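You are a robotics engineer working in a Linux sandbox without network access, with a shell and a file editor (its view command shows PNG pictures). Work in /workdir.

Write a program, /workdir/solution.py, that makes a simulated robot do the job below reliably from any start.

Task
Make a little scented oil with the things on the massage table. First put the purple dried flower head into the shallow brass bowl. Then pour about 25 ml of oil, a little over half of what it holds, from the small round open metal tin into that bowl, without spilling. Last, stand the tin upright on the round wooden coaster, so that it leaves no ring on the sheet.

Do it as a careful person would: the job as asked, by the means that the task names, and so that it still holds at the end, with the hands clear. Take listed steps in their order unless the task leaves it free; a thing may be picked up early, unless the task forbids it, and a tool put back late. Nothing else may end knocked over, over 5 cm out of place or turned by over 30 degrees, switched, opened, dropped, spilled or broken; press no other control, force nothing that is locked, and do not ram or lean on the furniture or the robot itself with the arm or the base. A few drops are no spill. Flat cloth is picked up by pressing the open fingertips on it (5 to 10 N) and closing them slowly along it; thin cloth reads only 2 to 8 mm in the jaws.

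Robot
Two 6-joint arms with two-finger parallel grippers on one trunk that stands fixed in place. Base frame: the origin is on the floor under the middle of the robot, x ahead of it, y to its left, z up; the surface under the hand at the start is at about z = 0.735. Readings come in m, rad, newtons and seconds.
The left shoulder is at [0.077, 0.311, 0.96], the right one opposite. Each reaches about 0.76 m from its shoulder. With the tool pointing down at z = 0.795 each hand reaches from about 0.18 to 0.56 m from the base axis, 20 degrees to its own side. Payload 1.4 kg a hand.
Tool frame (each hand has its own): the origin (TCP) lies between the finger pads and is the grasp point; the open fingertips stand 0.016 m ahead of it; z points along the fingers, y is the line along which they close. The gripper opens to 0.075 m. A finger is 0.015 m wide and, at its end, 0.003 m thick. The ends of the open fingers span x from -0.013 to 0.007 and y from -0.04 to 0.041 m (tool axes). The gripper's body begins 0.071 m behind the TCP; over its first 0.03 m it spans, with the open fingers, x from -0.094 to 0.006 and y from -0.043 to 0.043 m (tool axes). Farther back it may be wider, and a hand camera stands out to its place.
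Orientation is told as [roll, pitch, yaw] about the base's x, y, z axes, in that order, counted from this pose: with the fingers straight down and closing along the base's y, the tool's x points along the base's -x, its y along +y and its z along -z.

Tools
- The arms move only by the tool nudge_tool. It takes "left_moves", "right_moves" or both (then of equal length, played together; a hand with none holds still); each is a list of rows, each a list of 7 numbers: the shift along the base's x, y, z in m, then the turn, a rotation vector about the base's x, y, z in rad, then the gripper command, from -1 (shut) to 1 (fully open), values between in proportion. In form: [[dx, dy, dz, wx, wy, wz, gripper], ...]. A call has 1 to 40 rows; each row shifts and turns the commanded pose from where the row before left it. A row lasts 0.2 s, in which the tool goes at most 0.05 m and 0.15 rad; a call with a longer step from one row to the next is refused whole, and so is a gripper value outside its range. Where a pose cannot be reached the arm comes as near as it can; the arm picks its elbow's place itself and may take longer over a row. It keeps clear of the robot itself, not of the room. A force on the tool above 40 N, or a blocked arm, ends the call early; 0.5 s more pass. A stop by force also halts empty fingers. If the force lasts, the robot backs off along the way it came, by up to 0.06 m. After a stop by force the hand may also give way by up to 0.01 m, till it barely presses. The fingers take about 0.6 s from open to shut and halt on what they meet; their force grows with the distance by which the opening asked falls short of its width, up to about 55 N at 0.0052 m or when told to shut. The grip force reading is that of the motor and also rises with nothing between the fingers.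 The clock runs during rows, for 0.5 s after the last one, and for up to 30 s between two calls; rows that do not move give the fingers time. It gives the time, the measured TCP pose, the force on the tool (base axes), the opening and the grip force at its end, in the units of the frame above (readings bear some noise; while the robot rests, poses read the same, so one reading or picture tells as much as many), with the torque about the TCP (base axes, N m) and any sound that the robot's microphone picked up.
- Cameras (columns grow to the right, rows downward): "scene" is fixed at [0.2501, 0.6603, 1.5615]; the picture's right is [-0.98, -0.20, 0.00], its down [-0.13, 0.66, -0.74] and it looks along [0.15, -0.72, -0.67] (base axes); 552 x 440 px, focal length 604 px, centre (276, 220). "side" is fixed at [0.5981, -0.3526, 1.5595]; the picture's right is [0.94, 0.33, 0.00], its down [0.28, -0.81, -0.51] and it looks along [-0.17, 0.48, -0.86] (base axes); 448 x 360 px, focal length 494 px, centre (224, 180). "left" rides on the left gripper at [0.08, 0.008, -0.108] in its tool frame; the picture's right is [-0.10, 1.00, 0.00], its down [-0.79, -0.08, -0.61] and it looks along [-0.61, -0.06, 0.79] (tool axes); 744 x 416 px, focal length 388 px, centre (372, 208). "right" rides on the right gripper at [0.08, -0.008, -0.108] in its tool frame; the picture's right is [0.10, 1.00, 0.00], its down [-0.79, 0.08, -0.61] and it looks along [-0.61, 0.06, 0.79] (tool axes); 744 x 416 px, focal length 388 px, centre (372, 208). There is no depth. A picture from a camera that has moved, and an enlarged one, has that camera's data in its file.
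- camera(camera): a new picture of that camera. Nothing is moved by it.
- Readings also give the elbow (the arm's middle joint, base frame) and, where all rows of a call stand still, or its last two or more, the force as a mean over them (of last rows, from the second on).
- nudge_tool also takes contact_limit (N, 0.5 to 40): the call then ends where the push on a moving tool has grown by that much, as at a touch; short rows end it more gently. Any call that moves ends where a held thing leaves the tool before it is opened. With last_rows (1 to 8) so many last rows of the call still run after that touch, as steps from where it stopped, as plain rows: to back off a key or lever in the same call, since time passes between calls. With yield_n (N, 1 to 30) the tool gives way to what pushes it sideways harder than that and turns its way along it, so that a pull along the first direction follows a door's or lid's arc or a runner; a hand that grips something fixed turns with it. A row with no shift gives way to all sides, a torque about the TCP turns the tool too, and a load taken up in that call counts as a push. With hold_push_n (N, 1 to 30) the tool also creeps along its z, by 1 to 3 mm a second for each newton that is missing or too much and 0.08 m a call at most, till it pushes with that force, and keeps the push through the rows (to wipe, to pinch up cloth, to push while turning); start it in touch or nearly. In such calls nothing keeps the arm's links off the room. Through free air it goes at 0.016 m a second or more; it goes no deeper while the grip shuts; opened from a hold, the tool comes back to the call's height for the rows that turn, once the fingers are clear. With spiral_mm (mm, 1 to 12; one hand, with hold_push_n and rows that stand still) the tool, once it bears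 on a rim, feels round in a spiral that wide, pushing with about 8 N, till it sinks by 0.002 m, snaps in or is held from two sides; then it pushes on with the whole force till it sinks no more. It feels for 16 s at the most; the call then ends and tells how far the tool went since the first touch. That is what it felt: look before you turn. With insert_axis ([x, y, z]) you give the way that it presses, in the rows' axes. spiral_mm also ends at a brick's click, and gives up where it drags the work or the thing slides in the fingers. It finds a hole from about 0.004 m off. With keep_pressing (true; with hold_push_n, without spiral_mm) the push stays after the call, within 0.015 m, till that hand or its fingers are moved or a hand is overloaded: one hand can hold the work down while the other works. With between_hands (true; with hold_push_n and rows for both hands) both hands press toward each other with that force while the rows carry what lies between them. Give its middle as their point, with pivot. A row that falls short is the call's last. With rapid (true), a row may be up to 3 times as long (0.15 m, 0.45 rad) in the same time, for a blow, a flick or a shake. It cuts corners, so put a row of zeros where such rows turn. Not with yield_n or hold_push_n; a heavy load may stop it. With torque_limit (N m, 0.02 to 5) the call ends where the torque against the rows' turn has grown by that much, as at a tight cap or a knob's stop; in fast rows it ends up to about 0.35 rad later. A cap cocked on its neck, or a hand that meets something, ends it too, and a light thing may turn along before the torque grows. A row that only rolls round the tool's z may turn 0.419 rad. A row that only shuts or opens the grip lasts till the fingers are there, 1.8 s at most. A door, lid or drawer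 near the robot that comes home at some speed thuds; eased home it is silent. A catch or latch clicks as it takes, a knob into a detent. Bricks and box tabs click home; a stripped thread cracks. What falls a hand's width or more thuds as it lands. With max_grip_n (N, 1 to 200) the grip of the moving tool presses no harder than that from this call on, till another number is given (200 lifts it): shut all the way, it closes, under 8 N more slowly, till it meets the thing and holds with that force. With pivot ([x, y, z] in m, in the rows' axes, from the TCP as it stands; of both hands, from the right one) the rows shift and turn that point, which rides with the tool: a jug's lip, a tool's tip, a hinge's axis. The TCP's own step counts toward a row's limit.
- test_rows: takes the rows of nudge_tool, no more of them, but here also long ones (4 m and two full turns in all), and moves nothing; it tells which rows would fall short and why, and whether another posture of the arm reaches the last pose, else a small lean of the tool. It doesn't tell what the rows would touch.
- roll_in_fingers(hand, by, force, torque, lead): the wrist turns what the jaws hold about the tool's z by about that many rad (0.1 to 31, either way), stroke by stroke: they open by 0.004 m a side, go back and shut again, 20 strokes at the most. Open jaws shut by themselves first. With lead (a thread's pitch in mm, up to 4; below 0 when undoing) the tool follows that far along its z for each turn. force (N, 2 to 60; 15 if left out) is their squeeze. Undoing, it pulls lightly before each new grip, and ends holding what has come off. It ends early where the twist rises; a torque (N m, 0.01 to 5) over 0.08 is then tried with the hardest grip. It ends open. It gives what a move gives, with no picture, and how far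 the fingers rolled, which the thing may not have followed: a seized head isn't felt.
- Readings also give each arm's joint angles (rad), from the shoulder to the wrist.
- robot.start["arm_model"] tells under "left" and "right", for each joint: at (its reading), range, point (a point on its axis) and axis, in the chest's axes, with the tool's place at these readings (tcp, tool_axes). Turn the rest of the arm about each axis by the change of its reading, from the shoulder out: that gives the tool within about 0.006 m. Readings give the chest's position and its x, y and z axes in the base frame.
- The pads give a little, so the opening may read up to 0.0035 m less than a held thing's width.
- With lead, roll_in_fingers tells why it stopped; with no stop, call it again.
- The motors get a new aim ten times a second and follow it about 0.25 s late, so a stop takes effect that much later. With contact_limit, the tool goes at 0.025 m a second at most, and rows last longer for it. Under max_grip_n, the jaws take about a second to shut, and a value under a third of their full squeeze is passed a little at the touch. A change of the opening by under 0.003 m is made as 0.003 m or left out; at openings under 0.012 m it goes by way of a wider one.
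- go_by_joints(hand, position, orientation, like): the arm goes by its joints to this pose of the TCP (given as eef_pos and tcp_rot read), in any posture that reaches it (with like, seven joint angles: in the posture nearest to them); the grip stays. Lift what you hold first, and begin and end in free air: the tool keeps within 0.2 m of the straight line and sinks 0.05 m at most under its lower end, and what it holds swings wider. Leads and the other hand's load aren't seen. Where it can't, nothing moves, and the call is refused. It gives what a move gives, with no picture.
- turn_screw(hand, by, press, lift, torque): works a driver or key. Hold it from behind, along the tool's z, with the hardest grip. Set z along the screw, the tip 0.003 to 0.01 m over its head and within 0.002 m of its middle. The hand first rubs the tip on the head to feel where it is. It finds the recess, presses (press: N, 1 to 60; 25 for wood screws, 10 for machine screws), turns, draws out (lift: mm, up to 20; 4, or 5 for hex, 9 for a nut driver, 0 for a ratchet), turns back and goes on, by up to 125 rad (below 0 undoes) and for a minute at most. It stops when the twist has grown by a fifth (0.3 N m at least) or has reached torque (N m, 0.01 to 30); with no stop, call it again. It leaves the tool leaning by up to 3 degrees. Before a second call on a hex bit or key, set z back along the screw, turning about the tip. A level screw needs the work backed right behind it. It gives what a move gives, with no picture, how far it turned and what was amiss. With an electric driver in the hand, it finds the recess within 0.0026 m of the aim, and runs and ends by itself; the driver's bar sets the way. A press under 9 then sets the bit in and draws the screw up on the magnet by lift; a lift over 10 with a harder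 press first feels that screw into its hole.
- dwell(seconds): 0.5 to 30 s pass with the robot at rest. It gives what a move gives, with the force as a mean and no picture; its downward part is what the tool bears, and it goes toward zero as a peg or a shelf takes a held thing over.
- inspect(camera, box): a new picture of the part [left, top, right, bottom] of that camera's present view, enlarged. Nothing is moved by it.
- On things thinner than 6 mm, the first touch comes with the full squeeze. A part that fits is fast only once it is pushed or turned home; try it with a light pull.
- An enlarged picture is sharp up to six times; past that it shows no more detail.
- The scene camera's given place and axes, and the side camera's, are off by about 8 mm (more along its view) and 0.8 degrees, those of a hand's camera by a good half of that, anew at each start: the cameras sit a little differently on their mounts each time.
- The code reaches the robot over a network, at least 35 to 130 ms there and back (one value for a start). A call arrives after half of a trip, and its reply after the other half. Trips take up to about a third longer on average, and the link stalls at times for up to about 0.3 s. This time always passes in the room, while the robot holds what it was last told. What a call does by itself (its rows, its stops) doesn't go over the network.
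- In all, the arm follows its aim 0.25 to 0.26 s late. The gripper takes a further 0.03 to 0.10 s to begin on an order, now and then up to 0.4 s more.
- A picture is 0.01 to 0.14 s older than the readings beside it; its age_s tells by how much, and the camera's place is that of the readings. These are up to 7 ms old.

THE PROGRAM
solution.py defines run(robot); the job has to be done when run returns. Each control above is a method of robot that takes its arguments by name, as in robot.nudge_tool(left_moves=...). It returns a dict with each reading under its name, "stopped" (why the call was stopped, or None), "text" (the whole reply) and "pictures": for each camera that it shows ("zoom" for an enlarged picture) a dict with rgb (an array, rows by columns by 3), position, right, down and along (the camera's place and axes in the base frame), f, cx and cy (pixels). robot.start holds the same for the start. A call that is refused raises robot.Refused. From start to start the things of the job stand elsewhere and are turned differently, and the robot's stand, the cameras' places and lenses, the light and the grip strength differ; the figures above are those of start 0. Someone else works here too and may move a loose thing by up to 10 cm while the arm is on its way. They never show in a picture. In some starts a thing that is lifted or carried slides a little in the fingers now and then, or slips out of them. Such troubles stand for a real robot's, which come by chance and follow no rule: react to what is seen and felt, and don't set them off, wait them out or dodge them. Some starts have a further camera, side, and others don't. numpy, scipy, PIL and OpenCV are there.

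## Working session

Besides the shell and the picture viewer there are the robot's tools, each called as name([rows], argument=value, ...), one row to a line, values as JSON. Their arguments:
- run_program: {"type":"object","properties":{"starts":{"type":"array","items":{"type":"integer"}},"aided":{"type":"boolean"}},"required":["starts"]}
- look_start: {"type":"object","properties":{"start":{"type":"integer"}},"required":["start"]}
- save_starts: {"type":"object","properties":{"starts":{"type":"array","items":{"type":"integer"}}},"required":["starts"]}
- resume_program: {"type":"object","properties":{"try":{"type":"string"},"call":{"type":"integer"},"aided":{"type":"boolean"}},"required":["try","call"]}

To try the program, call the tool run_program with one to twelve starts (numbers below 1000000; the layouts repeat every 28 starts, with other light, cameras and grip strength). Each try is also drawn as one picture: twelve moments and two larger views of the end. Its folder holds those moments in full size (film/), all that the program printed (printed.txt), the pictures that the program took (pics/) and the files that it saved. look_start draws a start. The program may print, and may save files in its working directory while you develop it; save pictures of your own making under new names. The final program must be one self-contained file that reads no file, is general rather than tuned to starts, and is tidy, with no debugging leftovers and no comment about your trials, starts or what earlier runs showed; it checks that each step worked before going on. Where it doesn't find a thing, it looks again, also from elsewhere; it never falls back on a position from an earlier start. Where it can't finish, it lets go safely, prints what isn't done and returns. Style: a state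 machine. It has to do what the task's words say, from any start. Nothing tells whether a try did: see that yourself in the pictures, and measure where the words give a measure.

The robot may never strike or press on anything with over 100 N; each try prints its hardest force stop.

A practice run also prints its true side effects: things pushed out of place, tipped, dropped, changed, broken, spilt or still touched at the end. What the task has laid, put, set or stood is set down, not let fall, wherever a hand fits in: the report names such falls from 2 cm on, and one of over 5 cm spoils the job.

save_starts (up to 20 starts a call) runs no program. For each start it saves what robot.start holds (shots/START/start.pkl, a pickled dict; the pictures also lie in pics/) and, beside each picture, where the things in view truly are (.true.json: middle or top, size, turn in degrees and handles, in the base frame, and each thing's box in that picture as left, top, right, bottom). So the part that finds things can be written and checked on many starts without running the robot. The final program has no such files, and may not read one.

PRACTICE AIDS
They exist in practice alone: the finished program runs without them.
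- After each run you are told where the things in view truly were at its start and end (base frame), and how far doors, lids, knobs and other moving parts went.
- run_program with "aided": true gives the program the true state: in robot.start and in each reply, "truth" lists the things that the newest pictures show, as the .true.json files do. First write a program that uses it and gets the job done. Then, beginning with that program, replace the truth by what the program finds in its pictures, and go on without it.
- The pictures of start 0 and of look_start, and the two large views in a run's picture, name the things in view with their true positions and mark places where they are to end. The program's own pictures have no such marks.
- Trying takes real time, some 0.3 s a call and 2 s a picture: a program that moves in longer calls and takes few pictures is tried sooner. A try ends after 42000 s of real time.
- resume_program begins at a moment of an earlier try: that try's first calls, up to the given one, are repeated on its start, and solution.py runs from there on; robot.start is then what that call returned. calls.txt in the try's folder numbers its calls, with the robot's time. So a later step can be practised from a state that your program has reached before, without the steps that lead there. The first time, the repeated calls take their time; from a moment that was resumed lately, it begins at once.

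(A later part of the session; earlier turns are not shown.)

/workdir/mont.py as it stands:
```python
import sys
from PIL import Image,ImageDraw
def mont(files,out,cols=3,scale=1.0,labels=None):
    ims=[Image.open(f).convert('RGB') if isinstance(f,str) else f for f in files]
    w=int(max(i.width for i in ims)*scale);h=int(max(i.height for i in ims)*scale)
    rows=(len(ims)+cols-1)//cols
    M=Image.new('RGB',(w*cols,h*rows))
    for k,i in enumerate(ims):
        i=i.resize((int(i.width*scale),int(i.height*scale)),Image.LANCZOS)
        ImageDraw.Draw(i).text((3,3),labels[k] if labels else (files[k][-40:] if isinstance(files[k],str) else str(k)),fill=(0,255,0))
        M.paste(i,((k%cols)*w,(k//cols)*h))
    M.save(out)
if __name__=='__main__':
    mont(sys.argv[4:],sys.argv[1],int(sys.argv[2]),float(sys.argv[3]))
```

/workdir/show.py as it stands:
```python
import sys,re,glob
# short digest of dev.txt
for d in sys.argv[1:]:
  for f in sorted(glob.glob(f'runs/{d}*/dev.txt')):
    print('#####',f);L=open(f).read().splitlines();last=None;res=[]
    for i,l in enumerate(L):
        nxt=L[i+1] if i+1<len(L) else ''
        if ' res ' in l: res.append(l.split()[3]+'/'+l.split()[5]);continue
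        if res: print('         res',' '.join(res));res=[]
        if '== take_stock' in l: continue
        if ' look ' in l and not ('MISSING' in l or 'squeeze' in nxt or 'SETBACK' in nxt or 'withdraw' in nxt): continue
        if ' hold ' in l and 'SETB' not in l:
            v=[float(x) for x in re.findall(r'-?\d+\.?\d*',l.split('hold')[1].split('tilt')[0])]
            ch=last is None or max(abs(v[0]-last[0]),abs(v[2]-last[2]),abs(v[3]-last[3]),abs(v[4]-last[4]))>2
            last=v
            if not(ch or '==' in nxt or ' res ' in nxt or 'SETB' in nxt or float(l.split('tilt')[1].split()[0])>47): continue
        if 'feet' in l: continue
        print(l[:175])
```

```bash
cd /workdir && python3 show.py 010_start[689] 010_start10 010_start12 | cut -c1-165; head -34 runs/010_start11/dev.txt | cut -c1-150
```

```text
##### runs/010_start6/dev.txt
  3     2 == pick_flower
 44    56 look left t[-3.5 -2.1] b[-4.1 -2. ] c[-4.1 -2. ] F[-4.9 -1.1] z0.8 [610. 151. 753.]  
 46    60    squeeze 4 0.0185 5.8
 48    65 == put_flower
 68    92 == check_flower
 70    93 == pick_tin
105   149 look left t[-2.  -1.7] b[-2.8 -2. ] c[-2.9 -1.7] z0.5 [420. -14. 755.]  
107   153    squeeze 6 0.0581 7.5
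108   154    squeeze 20 0.0577 16.4
111   159    hold [-7.5  0.2 -1.8] [34.9  0.4] tilt 1.8 ml 17 [32.2] ov 22 (1, array([-2.4, -1.8,  0.8])) 0.0577 16.0
111   159 == pour
111   159    way [1.6 0.  3.7]
153   212    hold [-7.  -1.7 -2.1] [35.1  0.2] tilt 49.4 ml 17 [32.2] ov 22 (50, array([-2.4, -2.7, -0.7])) 0.0577 16.0
161   234    hold [-6.6  0.4 -1.2] [35.   0.2] tilt 0.2 ml 0 [] ov 21 (1, array([-2.4, -0.1, -0.8])) 0.0577 16.1
162   237 == stand_tin
185   260    hold [-7.5 -1.7 -2.2] [35.1  0.1] tilt 0.1 ml 0 [] ov 22 (1, array([-4.3, -2.1,  0. ])) 0.0577 16.4
         res 775.7/-0.2 774.6/1.8 774.8/1.4 774.0/0.1 774.3/1.8
192   269    down [ 483.  -147.6  774.3] [ 483.2 -146.6  774.2] [0.0, 0.1, 0.3]
195   275 == check_tin
201   285 look left T[-3.1 -2.3] B[-2.7 -1.8] c[-3.3 -1.7] z0.3 [469. -84. 843.] [5.9] 
201   285 == withdraw
202   294 ml 30.801889685383173 6.501416119918482 52.4853423965281 0.0
##### runs/010_start8/dev.txt
  4     2 == pick_flower
 11    32 look right t[-1.7  1.1] b[-1.4  0.9] c[-0.8  1.5] F[-4.9  3.4] z-0.0 [242. 172. 850.]  MISSING {'coaster'}
 38    66 look right t[-1.7 -0.1] b[-1.8 -0.1] c[-1.3  0.9] F[-4.7  1.9] z-0.3 [257. 172. 756.]  
 40    70    squeeze 4 0.0202 6.0
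 42    75 == put_flower
 69   110 == check_flower
 71   111 == pick_tin
 80   140    ODD {'right hand out of reach, approached as far as the arm can': "row 9 (row 9: the arm would meet the robot's body; short by 0.009 m and 0.035 rad)"} 
 80   140 SETBACK pick_tin the right arm stopped: right hand out of reach, approached as far as the arm can: row 9 (row 9: the arm would meet the robot's body; short
 81   141 == pick_tin
117   192 look right T[-5.3 -0.5] b[-4.7 -0.6] c[-4.2 -0.7] z0.8 [ 265. -241.  755.] [30.8] 
119   196    squeeze 6 0.0592 9.9
120   198    squeeze 20 0.059 16.8
123   202    hold [-6.1 -0.1 -5.2] [17.9  0.3] tilt 0.5 ml 18 [31.3] ov 22 (0, array([-5.7, -0.6,  1.1])) 0.059 16.5
123   202 == pour
123   202    way [1.  0.  3.1]
152   247    hold [-6.1  1.8 -4.7] [18.   0.2] tilt 49.1 ml 21 [31.3] ov 22 (49, array([-5.9, -0.5, -0.4])) 0.059 16.6
163   271    hold [-5.5 -0.5 -4.9] [18.1  0.1] tilt 0.2 ml 1 [6.3] ov 22 (0, array([-5.5, -0.7,  0.1])) 0.059 16.7
164   274 == stand_tin
188   296    hold [-5.2  1.5 -5.5] [18.3  0.2] tilt 0.5 ml 4 [6.3] ov 23 (1, array([-5.1,  0.8,  2.2])) 0.059 16.3
         res 783.4/2.3 782.4/1.3 779.6/1.8 779.7/1.8 776.4/1.8 776.4/1.0 775.6/1.0 774.7/2.0 773.5/1.3 773.6/1.9 773.6/1.8 773.1/4.6
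202   312    down [ 577.5 -163.6  772.8] [ 575.1 -164.5  773. ] [-4.4, -1.0, -0.3]
205   317 == check_tin
212   335 look right T[-0.6  0. ] b[-4.8 -0.6] c[-4.5 -0.4] z1.0 [ 575. -178.  843.] [6.1] 
212   335 == withdraw
214   345 ml 30.801889685383173 6.501416119918482 52.4853423965281 0.0
##### runs/010_start9/dev.txt
  4     2 == pick_flower
  7    14 look left t[-0.5  0.9] B[-2.1  0.4] C[-0.5  3.4] F[-3.7  2.1] z0.6 [393. 354. 895.]  MISSING {'tin'}
  9    19 look left t[-1.4  1.1] B[-2.8  0.6] c[-1.5  3.2] F[-3.6  2.2] z0.7 [319. 184. 895.]  MISSING {'tin'}
 11    26 look left t[-1.1  1.5] B[-2.4  0.9] C[-1.2  3.6] F[-3.3  2.6] z0.6 [459. 165. 841.]  MISSING {'tin'}
 31    50 look left t[-1.7  1.1] b[-2.9  0.4] c[-1.9  3. ] F[-3.6  1.8] z0.8 [388. 149. 754.]  
 34    56    squeeze 4 0.0179 8.7
 36    61 == put_flower
 60    94 == check_flower
 63    96 == pick_tin
 86   151 look right t[ 0.3 -1.2] b[-1.  -0.4] C[0.8 0.4] z0.8 [ 461. -390.  784.]  MISSING {'tin'}
 86   151 SETBACK pick_tin the tin does not show where it was
 91   155 == pick_tin
115   205 look right t[ 0.3 -0.4] b[-1.2 -0.1] C[1.1 0.7] z0.8 [ 462. -389.  786.]  MISSING {'tin'}
115   205 SETBACK pick_tin the tin does not show where it was
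120   209 == pick_tin
155   272 look right t[0.4 0.1] b[-1.1 -0.1] c[1.1 1.1] z0.6 [ 461. -388.  755.]  
157   276    squeeze 6 0.0593 6.6
158   277    squeeze 20 0.0589 16.1
161   282    hold [-7.7  1.2 -1.6] [44.4  0. ] tilt 1.9 ml 21 [31.5] ov 21 (1, array([-0.1,  0.3,  1.6])) 0.0589 16.5
161   282 == pour
161   282    way [0.6 0.  0. ]
196   331    hold [-8.3  0.6 -2.5] [44.3  0.2] tilt 49.6 ml 21 [31.5] ov 22 (49, array([-0.6, -0.1,  1.3])) 0.0589 15.9
205   354    hold [-8.3 -0.5 -2.3] [44.2  0. ] tilt 0.5 ml 0 [] ov 22 (0, array([-0.8,  0.1,  1.4])) 0.0589 16.3
206   356 == stand_tin
228   383    hold [-7.2  0.9 -2.6] [45.  -0.4] tilt 0.5 ml 0 [] ov 20 (1, array([0.1, 2. , 2.7])) 0.0581 16.8
         res 783.0/-2.3 781.3/1.2 783.5/0.3 783.8/0.4 783.3/1.4 783.3/-0.4 782.1/1.4 782.7/1.2 779.6/1.1 777.3/1.9 778.1/0.8 776.3/2.5 777.7/0.9 777.3/1.5 774.4/2.0 
246   402    down [ 721.2 -309.8  775.3] [ 718.5 -309.4  774.4] [-1.1, -0.5, -1.2]
249   408 == check_tin
255   418 look right T[2.1 0.9] b[-0.6 -0.2] c[1.1 1.3] z0.6 [ 536. -213.  840.] [6.1] 
255   418 == withdraw
256   425 ml 30.801889685383173 6.501416119918482 52.4853423965281 0.0
##### runs/010_start10/dev.txt
  6     2 == pick_flower
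 33    47 look left t[-2.6 -1.6] b[-1.7 -2.4] c[-2.2 -2.6] F[-2.3  0.6] z0.0 [299. 274. 753.]  
 36    52    squeeze 4 0.0181 6.0
 38    57 == put_flower
 74   100 == check_flower
 76   101 == pick_tin
110   166 look right T[-1.8 -1.9] b[-1.2 -2.5] c[-1.6 -2.8] z0.5 [ 253. -192.  756.] [30.8] 
112   171    squeeze 6 0.0596 6.0
113   172    squeeze 20 0.0593 18.0
116   177    hold [-5.5  0.4 -3.8] [17.4 -0.3] tilt 1.0 ml 13 [31.5] ov 21 (1, array([-1.8, -1.6,  0.5])) 0.059 17.0
116   177 == pour
116   177    way [0.9 0.  3.1]
143   218    hold [-5.5  0.1 -2.9] [16.   0.3] tilt 48.2 ml 16 [31.3] ov 20 (48, array([-0.2, -2.8, -0.6])) 0.0582 18.0
151   240    hold [-5.5 -1.  -3.1] [15.9  0.2] tilt 0.3 ml 1 [7.] ov 20 (0, array([-0.1, -3. ,  0.3])) 0.0582 18.5
152   242 == stand_tin
171   261    hold [-4.6 -0.7 -3.4] [16.2  0.3] tilt 0.4 ml 4 [7.] ov 20 (1, array([-2.3, -2.3, -0.5])) 0.0581 18.4
         res 779.5/1.3 779.1/2.1 776.5/1.5 775.0/1.9 774.0/1.7 774.1/0.9 774.1/1.3 774.1/2.5
181   273    down [ 570.8 -181.5  774.3] [ 571.3 -180.8  774.1] [-3.7, -1.8, -1.0]
184   279 == check_tin
190   291 look right T[-1.4 -0.6] b[-1.9 -2.3] c[-2.6 -2.8] z0.7 [ 557. -316.  844.] [7.2] 
190   291 == withdraw
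192   303 ml 31.141616409854315 7.0210189724035015 51.48338205562199 0.5139594522136685
##### runs/010_start12/dev.txt
  6     3 == pick_flower
 38    50 look left t[-0.2  5.5] b[0.1 5.5] c[0.2 5.2] F[-0.5  7.7] z0.7 [329. 314. 754.]  
 40    55    squeeze 4 0.0203 4.3
 42    60 == put_flower
 62    88 == check_flower
 64    90 == pick_tin
 99   159 look right t[-4.1 -1.4] b[-2.8 -1.1] C[-3.9 -2.8] z1.0 [475. -76. 757.]  
101   162    squeeze 6 0.0597 6.9
102   164    squeeze 20 0.0594 15.7
105   168    hold [-7.4 -1.  -3. ] [34.7 -0.3] tilt 1.2 ml 16 [32.2] ov 23 (1, array([-4.5, -2.5,  1.9])) 0.0594 15.9
105   168 == pour
105   168    way [1.4 1.2 0.3]
119   192    hold [-9.9 -1.9 -6.2] [34.8 -0.1] tilt 0.5 ml 18 [16.1] ov 27 (1, array([-2.4, -0.1,  1.5])) 0.0594 16.0
125   198    hold [-7.9 -0.3 -1.4] [34.8 -0.5] tilt 0.4 ml 19 [16.1] ov 21 (1, array([-3.3,  0.3,  1.4])) 0.0594 15.1
140   224    hold [-7.8 -0.9 -3.5] [34.9 -0.3] tilt 49.2 ml 19 [16.1] ov 24 (48, array([-3.2, -0.8,  1.8])) 0.0594 15.7
154   251    hold [-6.7 -1.6 -3.4] [34.8 -0.4] tilt 0.5 ml 0 [] ov 24 (0, array([-2.2, -1.2,  1.1])) 0.0594 15.5
155   254 == stand_tin
178   286    hold [-6.6 -2.2 -2.7] [34.8 -0.6] tilt 0.2 ml 0 [] ov 23 (1, array([-3.7, -4.9,  2.1])) 0.0594 15.5
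         res 776.3/-0.8 774.4/1.5 774.6/2.3 774.6/1.8 775.3/2.9 774.8/3.3
186   296    down [632.2 -83.1 775. ] [631.9 -83.8 774.7] [-5.7, -2.0, 0.4]
189   302 == check_tin
195   314 look right T[-1.8 -1.9] B[-3.1 -0.7] c[-4.4 -2.9] z1.5 [ 603. -153.  845.] [6.3] 
195   314 == withdraw
197   325 ml 30.801889685383173 6.501416119918482 52.4853423965281 0.0
  0     0 look left  z0.0 [297. 405. 993.]  
  0     0 look right B[-11.9  -2.6] F[-27.4 -10.4] z-0.3 [ 310. -242. 1029.]  
  1     0 look scene T[1.  8.5] B[1.7 6.5] C[1.6 7.1] F[2.  5.9] z-0.0  [30.8] 
  2     0 look side T[2.5 3.5] B[3.2 3. ] C[3.3 2.9] F[3.9 2.6] z-0.2  [30.6] 
  2     0 == take_stock
  3     2 == pick_flower
  6    12 look right t[-2.7  5.3] B[-1.7  4.4] C[-1.5  4.6] F[-0.6  4.8] z-0.1 [221.  70. 888.]  
  8    17 look right t[-3.5  4.6] B[-2.5  3.9] C[-2.1  3.8] F[-1.5  3.9] z0.1 [ 254. -109.  895.]  
 10    24 look right t[-3.   3.9] b[-2.1  3.3] c[-1.6  3.4] F[-1.3  3.3] z0.0 [363. 123. 840.]  
 13    30 look scene T[-3.1  4.2] B[-2.   3.4] C[-1.9  3.4] F[-1.2  3.5] z-0.0  [30.8] 
 15    30 look side T[-2.7  3.8] B[-1.7  3.3] C[-1.6  3.2] F[-0.9  3.4] z0.0  [31.] 
 16    30 look right t[-2.8  3.8] b[-1.8  3.4] c[-1.7  3.3] F[-1.   3.2] z-0.0 [294.  92. 832.]  
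 21    38 look right t[-2.7  3.8] b[-1.8  3.3] c[-1.8  3.3] F[-1.   3.1] z0.2 [293.  94. 780.]  
 23    41 look right t[-2.8  3.7] b[-1.9  3.3] c[-1.9  3.2] F[-1.1  3. ] z0.3 [293.  93. 761.]  
 26    43 look right t[-2.9  3.7] b[-2.   3.2] c[-2.   3.1] F[-1.2  2.9] z0.3 [293.  94. 755.]  
 28    47    squeeze 4 0.0216 7.5
 30    52 look right t[-2.9  3.7] b[-2.   3.2] c[-2.   3.1] z0.3 [292.  93. 831.]  
 30    52 == take_stock
 30    52 == put_flower
 32    58 look scene t[-3.   3.8] B[-2.   3.2] C[-2.   3.1] z0.3   
 34    58 look side T[-2.6  3.6] B[-1.7  3.2] C[-1.7  3.2] z0.3  [30.8] 
 35    58 look right t[-3.4  3.5] B[-2.2  3.1] C[-2.1  2.7] z0.6 [318. -90. 836.]  
 37    61 look right t[-3.5  3.5] B[-2.3  3.1] C[-2.2  2.6] z0.7 [318. -91. 808.]  
 39    65 look right t[-3.4  3.6] B[-2.2  3.2] C[-2.   2.7] z0.7 [317. -92. 770.]  
 41    67 look right t[-3.2  3.6] B[-2.1  3.3] C[-1.9  2.8] z0.7 [318. -92. 762.]  
 42    68 == take_stock
 44    73 == check_flower
 45    73 look right t[-3.5  3.6] B[-2.3  3.3] C[-2.1  2.8] z0.8 [319. -91. 836.]  
 45    73 == take_stock
 46    74 == pick_tin
 46    74 SETBACK pick_tin neither hand gets at the tin
 46    74 == take_stock
 48    75 look scene B[-2.6  2.6] C[-2.1  3.1] z0.7   
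 50    75 look side T[-3.3  3.4] B[-2.1  3.1] C[-2.   2.8] z0.7  [30.8] 
```

```bash
cd /workdir && sed -n 1,45p runs/010_start10/dev.txt | cut -c1-150; sed -n 28,76p runs/010_start10/calls.txt | tr '\n' ';'; ls runs/010_start10 runs/010_start10/pics | head -80 | tr '\n' ' '; cat runs/010_start10/printed.txt
```

```text
  1     0 look left T[ 8.  -5.3] B[ 4.8 -1.7] F[-5.7 -0.6] z0.7 [257.  91. 993.] [31.] 
  1     0 look right t[ 5.9 -4.3] B[ 2.9 -1.1] C[-4.8 -4.8] f[-6.5  0.2] z0.9 [ 304. -137.  996.]  
  3     0 look scene T[ 0.6 -2.3] B[-0.3 -1.8] C[ 1.  -0.3] F[-4.8  0.9] z1.1  [31.7] 
  5     0 look side T[-0.4 -1.1] B[ 0.2 -2. ] C[-0.  -1.7] F[-1.2  1.3] z0.7  [30.8] 
  5     0 == take_stock
  6     2 == pick_flower
  9    15 look left t[-1.9 -2.2] B[-1.1 -3. ] C[-1.5 -2.7] F[-2.1 -0.2] z0.0 [363. 310. 846.]  
 11    19 look left t[-2.3 -1.9] B[-1.5 -2.7] C[-1.7 -2.5] F[-2.3  0.2] z-0.1 [305. 380. 895.]  
 13    23 look left t[-3.  -1.4] B[-1.9 -2.5] C[-2.2 -2.5] F[-2.3  0.6] z-0.3 [264. 410. 840.]  
 16    29 look scene T[-3.  -1.6] B[-2.  -2.4] C[-2.5 -2.7] F[-2.5  0.6] z-0.3  [31.9] 
 17    29 look side t[-3.  -1.6] b[-2.  -2.4] c[-2.5 -2.7] F[-2.5  0.6] z-0.3   
 18    29 look left t[-2.7 -1.6] b[-1.8 -2.4] c[-2.3 -2.7] F[-2.2  0.6] z-0.2 [299. 276. 835.]  
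 21    36 look left t[-2.8 -1.6] b[-1.8 -2.4] c[-2.4 -2.7] F[-2.2  0.6] z-0.1 [299. 276. 778.]  
 29    43 look left t[-2.6 -1.6] b[-1.7 -2.4] c[-2.2 -2.6] F[-2.2  0.6] z-0.1 [299. 274. 758.]  
 33    47 look left t[-2.6 -1.6] b[-1.7 -2.4] c[-2.2 -2.6] F[-2.3  0.6] z0.0 [299. 274. 753.]  
 36    52    squeeze 4 0.0181 6.0
 38    57 look left t[-2.6 -1.6] b[-1.7 -2.4] c[-2.2 -2.6] z0.0 [298. 275. 834.]  
 38    57 == take_stock
 38    57 == put_flower
 41    66 look scene T[-2.5 -1.6] B[-1.7 -2.5] C[-2.1 -2.7] z0.0  [31.9] 
 42    66 look side t[-2.5 -1.6] B[-1.7 -2.5] C[-2.1 -2.8] z-0.0   
 43    66 look left t[-3.1 -1.1] B[-2.3 -2.1] c[-2.9 -2.5] z0.1 [410. -21. 839.]  
 53    76 look left t[-3.  -1.3] B[-2.3 -2.2] C[-2.7 -2.4] z0.1 [406. -22. 803.]  
 63    86 look left t[-2.6 -1.2] B[-1.9 -2.1] c[-2.4 -2.3] z0.0 [407. -22. 767.]  
 70    92 look left t[-2.9 -1.1] B[-2.2 -2.1] c[-2.7 -2.2] z0.1 [409. -22. 761.]  
 71    94 == take_stock
 74   100 == check_flower
 75   100 look left t[-2.4 -0.8] B[-1.6 -1.8] C[-2.3 -2.2] z0.3 [407. -19. 833.]  
 75   100 == take_stock
 76   101 == pick_tin
 80   121 look right t[-2.4 -1.2] B[-1.6 -2.2] c[-2.4 -2.6] z0.3 [ 563. -260.  846.]  
 82   126 look right t[-3.4 -0.6] B[-2.5 -1.7] C[-3.3 -2.3] z0.4 [ 513. -230.  840.]  
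 85   132 look right T[-2.1 -1.3] B[-1.6 -2.3] C[-2.1 -2.5] z0.5 [ 224. -341.  896.] [30.8] 
 88   139 look right T[-2.  -1.5] B[-1.4 -2.3] C[-1.9 -2.5] z0.3 [ 252. -116.  840.] [30.8] 
 92   150 look right T[-2.2 -1.5] b[-1.4 -2.3] c[-2.  -2.5] z0.7 [ 257. -208.  840.] [31.3] 
 96   154 look scene t[-2.2 -1.5] B[-1.5 -2.3] C[-2.1 -2.5] z0.7   
 97   154 look side t[-2.2 -1.5] b[-1.5 -2.3] c[-2.1 -2.5] z0.7   
 99   154 look right T[-2.1 -1.6] b[-1.4 -2.3] c[-1.9 -2.5] z0.7 [ 254. -191.  837.] [31.7] 
102   159 look right T[-2.1 -1.8] b[-1.4 -2.4] c[-1.8 -2.7] z0.6 [ 253. -192.  786.] [31.3] 
106   163 look right T[-1.9 -1.8] b[-1.2 -2.5] c[-1.6 -2.7] z0.6 [ 254. -191.  761.] [30.8] 
110   166 look right T[-1.8 -1.9] b[-1.2 -2.5] c[-1.6 -2.8] z0.5 [ 253. -192.  756.] [30.8] 
112   171    squeeze 6 0.0596 6.0
113   172    squeeze 20 0.0593 18.0
115   177 look right B[-1.2 -2.6] c[-1.5 -3. ] z0.6 [ 253. -191.  836.]  
116   177    hold [-5.5  0.4 -3.8] [17.4 -0.3] tilt 1.0 ml 13 [31.5] ov 21 (1, array([-1.8, -1.6,  0.5])) 0.059 17.0
28 43.0 s nudge_tool;29 43.1 s camera;30 45.0 s nudge_tool;31 45.8 s nudge_tool;32 46.6 s nudge_tool;33 46.7 s camera;34 50.1 s nudge_tool;35 51.3 s nudge_tool;36 52.5 s nudge_tool;37 57.4 s nudge_tool;38 57.5 s camera;39 65.7 s nudge_tool;40 65.8 s camera;41 65.9 s inspect;42 66.2 s camera;43 66.4 s camera;44 69.5 s nudge_tool;45 70.4 s nudge_tool;46 71.2 s nudge_tool;47 72.0 s nudge_tool;48 72.8 s nudge_tool;49 73.6 s nudge_tool;50 74.4 s nudge_tool;51 75.2 s nudge_tool;52 76.0 s nudge_tool;53 76.1 s camera;54 79.6 s nudge_tool;55 80.4 s nudge_tool;56 81.2 s nudge_tool;57 82.0 s nudge_tool;58 82.8 s nudge_tool;59 83.6 s nudge_tool;60 84.4 s nudge_tool;61 85.2 s nudge_tool;62 86.0 s nudge_tool;63 86.1 s camera;64 87.9 s nudge_tool;65 88.7 s nudge_tool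;66 89.5 s nudge_tool;67 90.3 s nudge_tool;68 91.1 s nudge_tool;69 91.9 s nudge_tool;70 92.0 s camera;71 93.9 s nudge_tool;72 95.3 s nudge_tool;73 98.3 s nudge_tool;74 99.5 s nudge_tool;75 99.6 s camera;76 100.8 s nudge_tool;runs/010_start10: calls.txt dev.txt film film.png pics printed.txt solution.py  runs/010_start10/pics: 000_left.json 000_left.png 000_right.json 000_right.png 000_scene.json 000_scene.png 000_side.json 000_side.png 001_zoom.json 001_zoom.png 002_zoom.json 002_zoom.png 003_zoom.json 003_zoom.png 004_zoom.json 004_zoom.png 005_zoom.json 005_zoom.png 011_left.json 011_left.png 013_left.json 013_left.png 016_left.json 016_left.png 019_scene.json 019_scene.png 020_zoom.json 020_zoom.png 021_side.json 021_side.png 022_left.json 022_left.png 026_left.json 026_left.png 035_left.json 035_left.png 040_left.json 040_left.png 046_left.json 046_left.png 049_scene.json 049_scene.png 050_zoom.json 050_zoom.png 051_side.json 051_side.png 052_left.json 052_left.png 063_left.json 063_left.png 075_left.json 075_left.png 083_left.json 083_left.png 089_left.json 089_left.png 096_right.json 096_right.png 098_right.json 098_right.png 101_right.json 101_right.png 102_zoom.json 102_zoom.png 104_right.json 104_right.png 106_zoom.json 106_zoom.png 110_right.json 110_right.png Done (about 24 ml poured)
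```

```bash
cd /workdir && python3 - <<'E'
from mont import mont
from PIL import Image
import numpy as np,glob
ims=[];lab=[]
for n in '035 040 046 052 063 075 083 089'.split():
    im=Image.open(f'runs/010_start10/pics/{n}_left.png').convert('RGB').crop((270,90,470,270));ims.append(im);lab.append(n)
for f in sorted(glob.glob('runs/010_start12/pics/*_left.png'))[6:14]:
    ims.append(Image.open(f).convert('RGB').crop((270,90,470,270)));lab.append('s12 '+f[-12:-9])
mont(ims,'m1.png',4,1.6,lab)
E
grep -h "squeeze 4" runs/0*/dev.txt; for f in runs/0{08,09,10}*/dev.txt; do grep -B1 "squeeze 4" $f | head -1 | awk -v f=$f '{print f, $1,$2, $NF}'; done
```

```text
 26    42    squeeze 4 0.0208 7.3
 39    59    squeeze 4 0.0207 8.1
 51    66    squeeze 4 0.0208 5.7
 26    57    squeeze 4 0.0213 5.8
 39    61    squeeze 4 0.0179 6.9
 24    49    squeeze 4 0.0185 5.8
 37    56    squeeze 4 0.0206 7.0
 38    57    squeeze 4 0.0175 7.3
 36    52    squeeze 4 0.0181 6.0
 28    47    squeeze 4 0.0216 7.5
 40    55    squeeze 4 0.0203 4.3
 46    60    squeeze 4 0.0185 5.8
 40    70    squeeze 4 0.0202 6.0
 34    56    squeeze 4 0.0179 8.7
runs/008_start4/dev.txt 24 38 757.]
runs/008_start7/dev.txt 37 54 757.]
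runs/009_start0/dev.txt 49 62 758.]
runs/009_start1/dev.txt 24 53 756.]
runs/009_start2/dev.txt 37 57 755.]
runs/009_start3/dev.txt 22 44 756.]
runs/009_start5/dev.txt 35 52 756.]
runs/009_start6/dev.txt 36 52 758.]
runs/010_start10/dev.txt 33 47 753.]
runs/010_start11/dev.txt 26 43 755.]
runs/010_start12/dev.txt 38 50 754.]
runs/010_start6/dev.txt 44 56 753.]
runs/010_start8/dev.txt 38 66 756.]
runs/010_start9/dev.txt 31 50 754.]
```

View /workdir/m1.png

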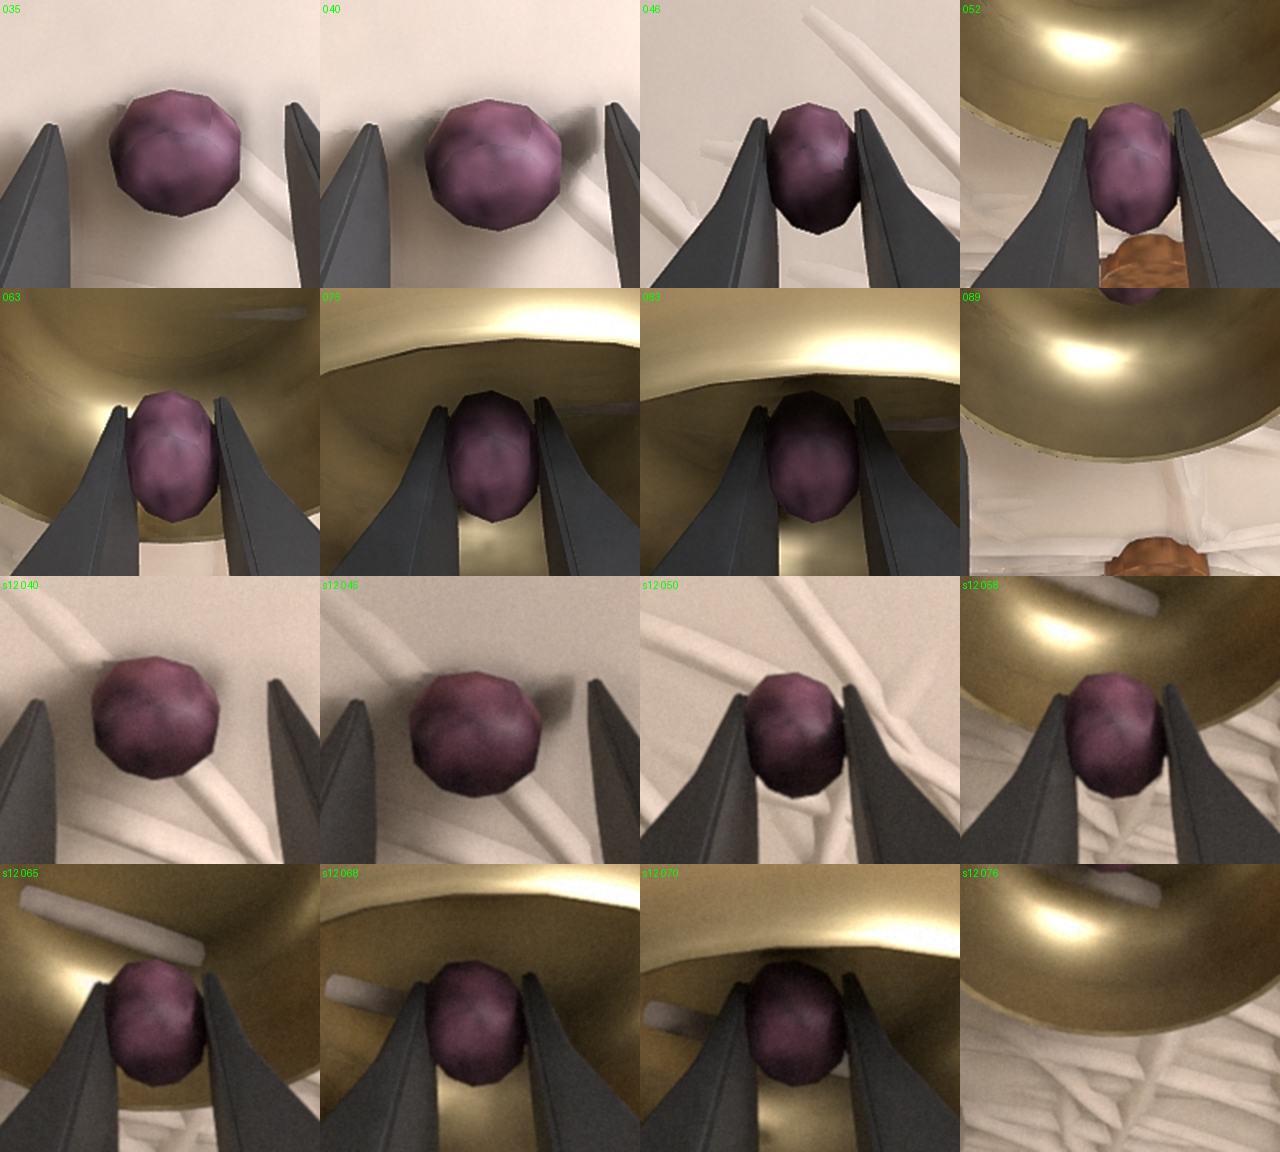

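```bash
cd /workdir && cat > solution.py <<'E'
def run(robot):
    print(robot.start["left_grip_width"], robot.start["left_grip_force"])
E
```

```text
(no output)
```

resume_program(try="010_start10", call=34)

```text
start 10: the program ran to its end; ended at 50 s after 0 calls; force stops 0; side effects: flower head broken; flower head is still touched; picture: runs/011_start10/film.png
truly, at the start (base frame, m): dried flower head middle [0.303, 0.274, 0.745], turned -115.0 degrees; singing bowl middle [0.412, -0.022, 0.761], turned -3.0 degrees; empty balm tin middle [0.255, -0.186, 0.748], turned 179.0 degrees; wooden coaster middle [0.578, -0.178, 0.744], turned 117.0 degrees; howlite stone middle [0.469, 0.2, 0.746], turned 0.0 degrees
truly, at the end (base frame, m): dried flower head middle [0.302, 0.274, 0.745], turned -116.0 degrees; singing bowl middle [0.412, -0.022, 0.761], turned -3.0 degrees; empty balm tin middle [0.255, -0.186, 0.748], turned 179.0 degrees; wooden coaster middle [0.578, -0.178, 0.744], turned 117.0 degrees; howlite stone middle [0.469, 0.2, 0.746], turned 0.0 degrees
0.0189 1.4
```

resume_program(try="010_start10", call=53)

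```text
start 10: the program ran to its end; ended at 76 s after 0 calls; force stops 0; side effects: flower head broken; flower head is still touched; picture: runs/012_start10/film.png
truly, at the start (base frame, m): dried flower head middle [0.303, 0.274, 0.745], turned -115.0 degrees; singing bowl middle [0.412, -0.022, 0.761], turned -3.0 degrees; empty balm tin middle [0.255, -0.186, 0.748], turned 179.0 degrees; wooden coaster middle [0.578, -0.178, 0.744], turned 117.0 degrees; howlite stone middle [0.469, 0.2, 0.746], turned 0.0 degrees
truly, at the end (base frame, m): dried flower head middle [0.41, -0.026, 0.797], turned -161.0 degrees; singing bowl middle [0.412, -0.022, 0.761], turned -3.0 degrees; empty balm tin middle [0.255, -0.186, 0.748], turned 179.0 degrees; wooden coaster middle [0.578, -0.178, 0.744], turned 117.0 degrees; howlite stone middle [0.469, 0.2, 0.746], turned 0.0 degrees
0.0181 4.9
```

```bash
cd /workdir && cat > solution.py <<'E'
def run(robot):
    def go(w,n=2,**k):
        r=robot.nudge_tool(left_moves=[[0]*6+[2*w/.075-1]]*n,**k);print(w,round(r['time'],1),r["left_grip_width"],r["left_grip_force"],r['stopped'])
    print(robot.start["left_grip_width"], robot.start["left_grip_force"])
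    for w in (.038,.034,.030,.026,.0225,.0225): go(w)
    r=robot.nudge_tool(left_moves=[[0,0,.004,0,0,0,2*w/.075-1]]*15);print(r["left_grip_width"],r["left_grip_force"],r['stopped'])
    robot.camera(camera='left')
E
```

```text
(no output)
```

resume_program(try="010_start10", call=33)

```text
start 10: the program ran to its end; ended at 58 s after 8 calls; force stops 0; side effects: flower head broken; flower head is still touched; picture: runs/013_start10/film.png
truly, at the start (base frame, m): dried flower head middle [0.303, 0.274, 0.745], turned -115.0 degrees; singing bowl middle [0.412, -0.022, 0.761], turned -3.0 degrees; empty balm tin middle [0.255, -0.186, 0.748], turned 179.0 degrees; wooden coaster middle [0.578, -0.178, 0.744], turned 117.0 degrees; howlite stone middle [0.469, 0.2, 0.746], turned 0.0 degrees
truly, at the end (base frame, m): dried flower head middle [0.299, 0.274, 0.8], turned -115.0 degrees; singing bowl middle [0.412, -0.022, 0.761], turned -3.0 degrees; empty balm tin middle [0.255, -0.186, 0.748], turned 179.0 degrees; wooden coaster middle [0.578, -0.178, 0.744], turned 117.0 degrees; howlite stone middle [0.469, 0.2, 0.746], turned 0.0 degrees
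0.048 0.1
0.038 48.0 0.038 0.1 None
0.034 49.1 0.034 0.1 None
0.03 50.1 0.03 0.0 None
0.026 51.6 0.0262 0.1 None
0.0225 53.2 0.0224 1.4 stopped in row 2 (left hand): the held thing left the tool; the commanded pose is now the measured one
0.0225 54.2 0.0224 1.8 None
0.0224 1.2 None
```

```bash
cd /workdir && cat > solution.py <<'E'
def run(robot):
    def go(w,n=2,**k):
        r=robot.nudge_tool(left_moves=[[0]*6+[2*w/.075-1]]*n,**k);print(w,round(r['time'],1),r["left_grip_width"],r["left_grip_force"],r['stopped'])
    for i in range(4): go(0,3,max_grip_n=1.5)
    r=robot.nudge_tool(left_moves=[[0,0,.004,0,0,0,-1]]*15);print(r["left_grip_width"],r["left_grip_force"],r['stopped'])
    robot.camera(camera='left')
E
```

```text
(no output)
```

resume_program(try="010_start10", call=33)

```text
start 10: the program ran to its end; ended at 57 s after 6 calls; force stops 0; side effects: flower head is still touched; picture: runs/014_start10/film.png
truly, at the start (base frame, m): dried flower head middle [0.303, 0.274, 0.745], turned -115.0 degrees; singing bowl middle [0.412, -0.022, 0.761], turned -3.0 degrees; empty balm tin middle [0.255, -0.186, 0.748], turned 179.0 degrees; wooden coaster middle [0.578, -0.178, 0.744], turned 117.0 degrees; howlite stone middle [0.469, 0.2, 0.746], turned 0.0 degrees
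truly, at the end (base frame, m): dried flower head middle [0.297, 0.274, 0.799], turned -115.0 degrees; singing bowl middle [0.412, -0.022, 0.761], turned -3.0 degrees; empty balm tin middle [0.255, -0.186, 0.748], turned 179.0 degrees; wooden coaster middle [0.578, -0.178, 0.744], turned 117.0 degrees; howlite stone middle [0.469, 0.2, 0.746], turned 0.0 degrees
0 49.4 0.0228 3.2 None
0 50.5 0.0229 3.0 None
0 51.7 0.0229 3.4 None
0 53.0 0.0229 3.6 None
0.0229 3.5 None
```

```bash
cd /workdir && cat > exp2.py <<'E'
F=2.5
def run(robot):
    def go(w,n=2,**k):
        r=robot.nudge_tool(left_moves=[[0]*6+[2*w/.075-1]]*n,**k);return r
    for f in (1,1.5,2.5,4):
        t=go(.075)['time'];r=go(0.032,1,max_grip_n=f);print('speed',f,round(r['time']-t,2),r['left_grip_width'])
    o=[]
    for i in range(40):
        t=go(.034+.00037*i)['time'];r=go(0,3,max_grip_n=F);o.append(f"{r['time']-t:.1f}/{r['left_grip_width']*1e3:.1f}/{r['left_grip_force']}{'!' if r['stopped'] else ''}")
    print(*o)
E
cp exp2.py solution.py
```

```text
(no output)
```

resume_program(try="010_start10", call=33)

```text
start 10: the program ran to its end; ended at 218 s after 88 calls; force stops 0; side effects: flower head broken; flower head is still touched; picture: runs/015_start10/film.png
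truly, at the start (base frame, m): dried flower head middle [0.303, 0.274, 0.745], turned -115.0 degrees; singing bowl middle [0.412, -0.022, 0.761], turned -3.0 degrees; empty balm tin middle [0.255, -0.186, 0.748], turned 179.0 degrees; wooden coaster middle [0.578, -0.178, 0.744], turned 117.0 degrees; howlite stone middle [0.469, 0.2, 0.746], turned 0.0 degrees
truly, at the end (base frame, m): dried flower head middle [0.301, 0.273, 0.745], turned -136.0 degrees; singing bowl middle [0.412, -0.022, 0.761], turned -3.0 degrees; empty balm tin middle [0.255, -0.186, 0.748], turned 179.0 degrees; wooden coaster middle [0.578, -0.178, 0.744], turned 117.0 degrees; howlite stone middle [0.469, 0.2, 0.746], turned 0.0 degrees
speed 1 3.3 0.03
speed 1.5 3.4 0.032
speed 2.5 3.4 0.0301
speed 4 3.4 0.0319
2.0/23.6/2.7 1.9/21.9/5.2 1.8/22.1/4.8 2.0/23.8/2.3 2.0/24.2/2.0 2.5/21.6/6.1 2.2/21.9/5.2 2.0/22.1/4.8 2.0/22.2/4.4 2.0/22.3/4.1 2.0/22.4/4.9 2.2/24.0/2.0 2.2/23.8/2.9 2.2/24.2/1.5 2.2/21.2/3.9 2.5/22.0/2.8 2.3/22.6/2.3 2.4/22.8/1.8 2.9/18.3/18.2 2.6/20.0/1.9 3.2/17.3/3.8 2.6/17.6/5.9 2.4/18.6/3.1 2.8/19.2/2.1 2.8/19.6/1.8 3.3/16.3/13.9 2.8/17.0/6.3 3.0/17.3/4.7 3.4/16.5/4.3 3.0/18.5/2.4 3.0/18.8/1.7 3.6/15.8/2.9 3.0/16.5/4.9 3.2/17.4/3.5 3.2/17.4/3.3 3.1/17.9/2.5 3.0/17.6/3.1 3.2/18.1/2.0 3.2/17.7/2.9 3.2/18.1/1.8
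```

```bash
cd /workdir && sed 's/^F=2.5/F=1.0/' exp2.py > solution.py
```

```text
(no output)
```

resume_program(try="010_start10", call=33)

```text
start 10: the program ran to its end; ended at 222 s after 88 calls; force stops 0; side effects: flower head broken; flower head is still touched; picture: runs/016_start10/film.png
truly, at the start (base frame, m): dried flower head middle [0.303, 0.274, 0.745], turned -115.0 degrees; singing bowl middle [0.412, -0.022, 0.761], turned -3.0 degrees; empty balm tin middle [0.255, -0.186, 0.748], turned 179.0 degrees; wooden coaster middle [0.578, -0.178, 0.744], turned 117.0 degrees; howlite stone middle [0.469, 0.2, 0.746], turned 0.0 degrees
truly, at the end (base frame, m): dried flower head middle [0.303, 0.274, 0.745], turned -120.0 degrees; singing bowl middle [0.412, -0.022, 0.761], turned -3.0 degrees; empty balm tin middle [0.255, -0.186, 0.748], turned 179.0 degrees; wooden coaster middle [0.578, -0.178, 0.744], turned 117.0 degrees; howlite stone middle [0.469, 0.2, 0.746], turned 0.0 degrees
speed 1 3.4 0.03
speed 1.5 3.4 0.032
speed 2.5 3.4 0.0301
speed 4 3.4 0.0319
2.6/18.5/9.6 2.0/22.6/1.0 2.0/22.7/0.8 2.5/18.1/11.6 2.2/21.0/0.7 2.2/21.2/0.9 2.1/20.5/1.6 2.2/20.8/1.1 2.7/18.6/4.5 2.2/20.0/2.3 2.2/20.5/1.1 2.5/20.7/1.8 2.8/21.0/1.1 2.2/21.2/0.8 2.4/21.3/1.0 2.4/21.5/0.1 3.0/17.0/1.7 2.9/16.6/14.9 2.6/19.7/1.8 2.6/20.0/1.4 2.5/19.4/2.3 2.6/20.6/0.8 2.8/19.2/2.5 3.3/16.5/5.7 2.6/19.1/2.2 2.8/19.4/1.8 2.6/19.7/1.1 2.8/19.1/1.5 2.7/20.4/0.6 3.4/18.3/2.2 3.3/19.8/1.1 3.4/15.8/5.2 3.0/19.4/1.0 3.0/18.7/2.0 3.3/16.4/4.1 3.0/19.0/1.2 3.7/15.5/5.3 3.2/18.1/1.7 3.2/18.5/1.4 3.2/18.0/1.7
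```

```bash
cd /workdir && cat > solution.py <<'E'
def run(robot):
    def go(ws,**k):
        return robot.nudge_tool(left_moves=[[0]*6+[2*w/.075-1] for w in ws],**k)
    o=[];w=.027
    for i in range(16):
        r=go([w+.004,w+.004,w,w,w]);o.append(f"{w*1e3:.1f}/{r['left_grip_width']*1e3:.1f}/{r['left_grip_force']}{'!' if r['stopped'] else ''}");w-=.0004
    print(*o)
E
```

```text
(no output)
```

resume_program(try="010_start10", call=33)

```text
start 10: the program ran to its end; ended at 79 s after 16 calls; force stops 0; side effects: flower head broken; flower head is still touched; picture: runs/017_start10/film.png
truly, at the start (base frame, m): dried flower head middle [0.303, 0.274, 0.745], turned -115.0 degrees; singing bowl middle [0.412, -0.022, 0.761], turned -3.0 degrees; empty balm tin middle [0.255, -0.186, 0.748], turned 179.0 degrees; wooden coaster middle [0.578, -0.178, 0.744], turned 117.0 degrees; howlite stone middle [0.469, 0.2, 0.746], turned 0.0 degrees
truly, at the end (base frame, m): dried flower head middle [0.303, 0.274, 0.745], turned -115.0 degrees; singing bowl middle [0.412, -0.022, 0.761], turned -3.0 degrees; empty balm tin middle [0.255, -0.186, 0.748], turned 179.0 degrees; wooden coaster middle [0.578, -0.178, 0.744], turned 117.0 degrees; howlite stone middle [0.469, 0.2, 0.746], turned 0.0 degrees
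27.0/26.9/0.0 26.6/26.9/0.2 26.2/26.1/0.4 25.8/26.0/0.0 25.4/25.0/0.0 25.0/25.0/0.0 24.6/25.0/0.0 24.2/24.0/0.6 23.8/24.1/0.2 23.4/23.2/0.8 23.0/22.7/0.1 22.6/22.7/0.0 22.2/21.7/0.0 21.8/21.7/0.1 21.4/21.7/0.0 21.0/20.9/0.4
```

```bash
cd /workdir && cat > solution.py <<'E'
def run(robot):
    def go(ws,**k):
        return robot.nudge_tool(left_moves=[[0]*6+[2*w/.075-1] for w in ws],**k)
    f=lambda r:f"{r['left_grip_width']*1e3:.1f}/{r['left_grip_force']}{'!' if r['stopped'] else ''}"
    for j in range(16):
        o=[];w=.026+.00003*j
        for i in range(16):
            r=go([w+.004,w+.004,w,w,w],max_grip_n=200);o.append(f(r));w-=.0005
            if r['left_grip_force']>.7: break
        print(*o,'|',*[f(go([0,0,0],max_grip_n=2.5)) for _ in range(2)])
E
```

```text
(no output)
```

resume_program(try="010_start10", call=33)

```text
start 10: the program ran to its end; ended at 413 s after 215 calls; force stops 0; side effects: flower head broken; flower head is still touched; picture: runs/018_start10/film.png
truly, at the start (base frame, m): dried flower head middle [0.303, 0.274, 0.745], turned -115.0 degrees; singing bowl middle [0.412, -0.022, 0.761], turned -3.0 degrees; empty balm tin middle [0.255, -0.186, 0.748], turned 179.0 degrees; wooden coaster middle [0.578, -0.178, 0.744], turned 117.0 degrees; howlite stone middle [0.469, 0.2, 0.746], turned 0.0 degrees
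truly, at the end (base frame, m): dried flower head middle [0.303, 0.274, 0.745], turned -116.0 degrees; singing bowl middle [0.412, -0.022, 0.761], turned -3.0 degrees; empty balm tin middle [0.255, -0.186, 0.748], turned 179.0 degrees; wooden coaster middle [0.578, -0.178, 0.744], turned 117.0 degrees; howlite stone middle [0.469, 0.2, 0.746], turned 0.0 degrees
26.1/0.5 25.3/1.6 | 22.2/4.4 22.2/4.7
26.4/0.5 25.5/1.3 | 22.3/4.6 22.3/4.2
26.4/0.7 25.6/1.1 | 22.1/4.7 22.1/4.4
26.2/1.4 | 18.4/17.9 18.5/6.2
26.5/0.1 25.5/0.0 25.5/0.0 24.5/0.0 24.5/0.1 23.5/0.0 23.5/0.0 22.6/0.7 23.3/0.0 21.5/1.4! | 17.6/6.2 17.6/6.3
26.6/0.1 25.6/0.1 25.6/0.1 24.6/0.1 24.6/0.0 23.6/0.0 23.6/0.1 22.6/0.0 22.6/0.1 21.7/0.8 | 19.6/2.1 19.6/2.0
26.6/0.0 25.5/0.1 25.5/0.1 24.5/0.1 24.5/0.1 23.5/0.1 23.5/0.0 22.6/0.0 22.6/0.0 21.6/0.2 22.3/0.0 20.5/1.1! | 15.9/15.1 16.6/6.2
26.6/0.1 25.6/0.2 25.6/0.1 24.6/0.1 24.6/0.0 23.6/0.1 23.6/0.1 22.6/0.0 22.6/0.1 21.6/0.1 21.6/0.0 20.8/0.7 19.9/0.5 19.9/0.1 18.9/0.1 18.9/0.0 | 16.5/0.7 16.2/3.5
26.2/0.0 26.2/0.0 25.2/0.0 25.2/0.0 24.2/0.0 24.2/0.0 23.2/0.0 23.2/0.1 22.2/0.1 22.2/0.0 21.2/0.1 21.2/0.0 20.2/0.1 20.2/0.1 19.2/0.0 19.2/0.0 | 14.2/4.7 14.9/5.7
25.9/0.0 25.9/0.1 24.9/0.1 24.9/0.0 23.9/0.0 23.9/0.1 22.9/0.1 22.9/0.1 21.9/0.1 21.9/0.1 20.9/0.0 20.9/0.0 19.9/0.1 19.9/0.1 18.9/0.0 18.9/0.2 | 14.5/6.5 14.9/5.6
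26.8/0.1 25.9/0.0 24.8/0.1 24.8/0.0 23.8/0.0 23.8/0.1 23.8/0.1 22.8/0.1 21.8/0.1 21.8/0.0 20.8/0.1 20.8/0.0 20.8/0.0 19.8/0.0 18.8/0.1 18.8/0.0 | 12.3/23.8 13.1/6.4
26.1/0.0 26.1/0.0 25.1/0.1 25.1/0.1 24.1/0.1 24.1/0.1 23.1/0.0 23.1/0.2 22.1/0.0 22.1/0.0 21.1/0.0 21.1/0.0 20.1/0.0 20.1/0.0 19.1/0.0 19.1/0.0 | 11.9/11.9 13.2/5.8
26.2/0.0 26.2/0.1 25.2/0.0 25.2/0.1 24.2/0.0 24.2/0.0 23.2/0.1 23.2/0.0 22.2/0.0 22.2/0.1 21.2/0.1 21.2/0.1 20.2/0.1 20.2/0.2 19.2/0.0 19.2/0.0 | 11.7/19.1 13.1/5.8
26.1/0.0 26.1/0.1 25.1/0.0 25.1/0.1 24.1/0.0 24.1/0.1 23.1/0.0 23.1/0.0 22.1/0.1 22.1/0.1 21.1/0.0 21.1/0.0 20.1/0.1 20.1/0.0 19.1/0.1 19.1/0.0 | 11.9/3.3 13.1/6.2
26.1/0.1 26.1/0.0 25.1/0.0 25.1/0.1 24.1/0.0 24.1/0.0 23.1/0.1 23.1/0.1 22.1/0.1 22.1/0.0 21.1/0.0 21.1/0.1 20.1/0.1 20.1/0.1 19.1/0.0 19.1/0.1 | 14.1/3.4 14.1/3.2
26.1/0.1 26.1/0.0 25.1/0.1 25.1/0.0 24.1/0.1 24.1/0.0 23.1/0.0 23.1/0.0 22.1/0.1 22.1/0.0 21.1/0.0 21.1/0.1 20.1/0.1 20.1/0.0 19.1/0.0 19.1/0.0 | 14.0/3.5 14.0/3.3
```

```bash
cd /workdir && cat > exp3.py <<'E'
F=3
H='left'
def run(robot):
    def go(ws,**k):
        return robot.nudge_tool(**{H+'_moves':[[0]*6+[2*w/.075-1] for w in ws]},**k)
    f=lambda r:f"{r[H+'_grip_width']*1e3:.1f}/{r[H+'_grip_force']}{'!' if r['stopped'] else ''}"
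    for j in range(40):
        r=go([.033+.00037*(j%9)]*3,max_grip_n=F);o=[f(r)]
        for i in range(8):
            r=go([r[H+'_grip_width']-.0028]*3,max_grip_n=F);o.append(f(r))
            if r[H+'_grip_force']>1.0: break
        print(*o,end=' | ' if j%2==0 else '\n')
E
cp exp3.py solution.py
```

```text
(no output)
```

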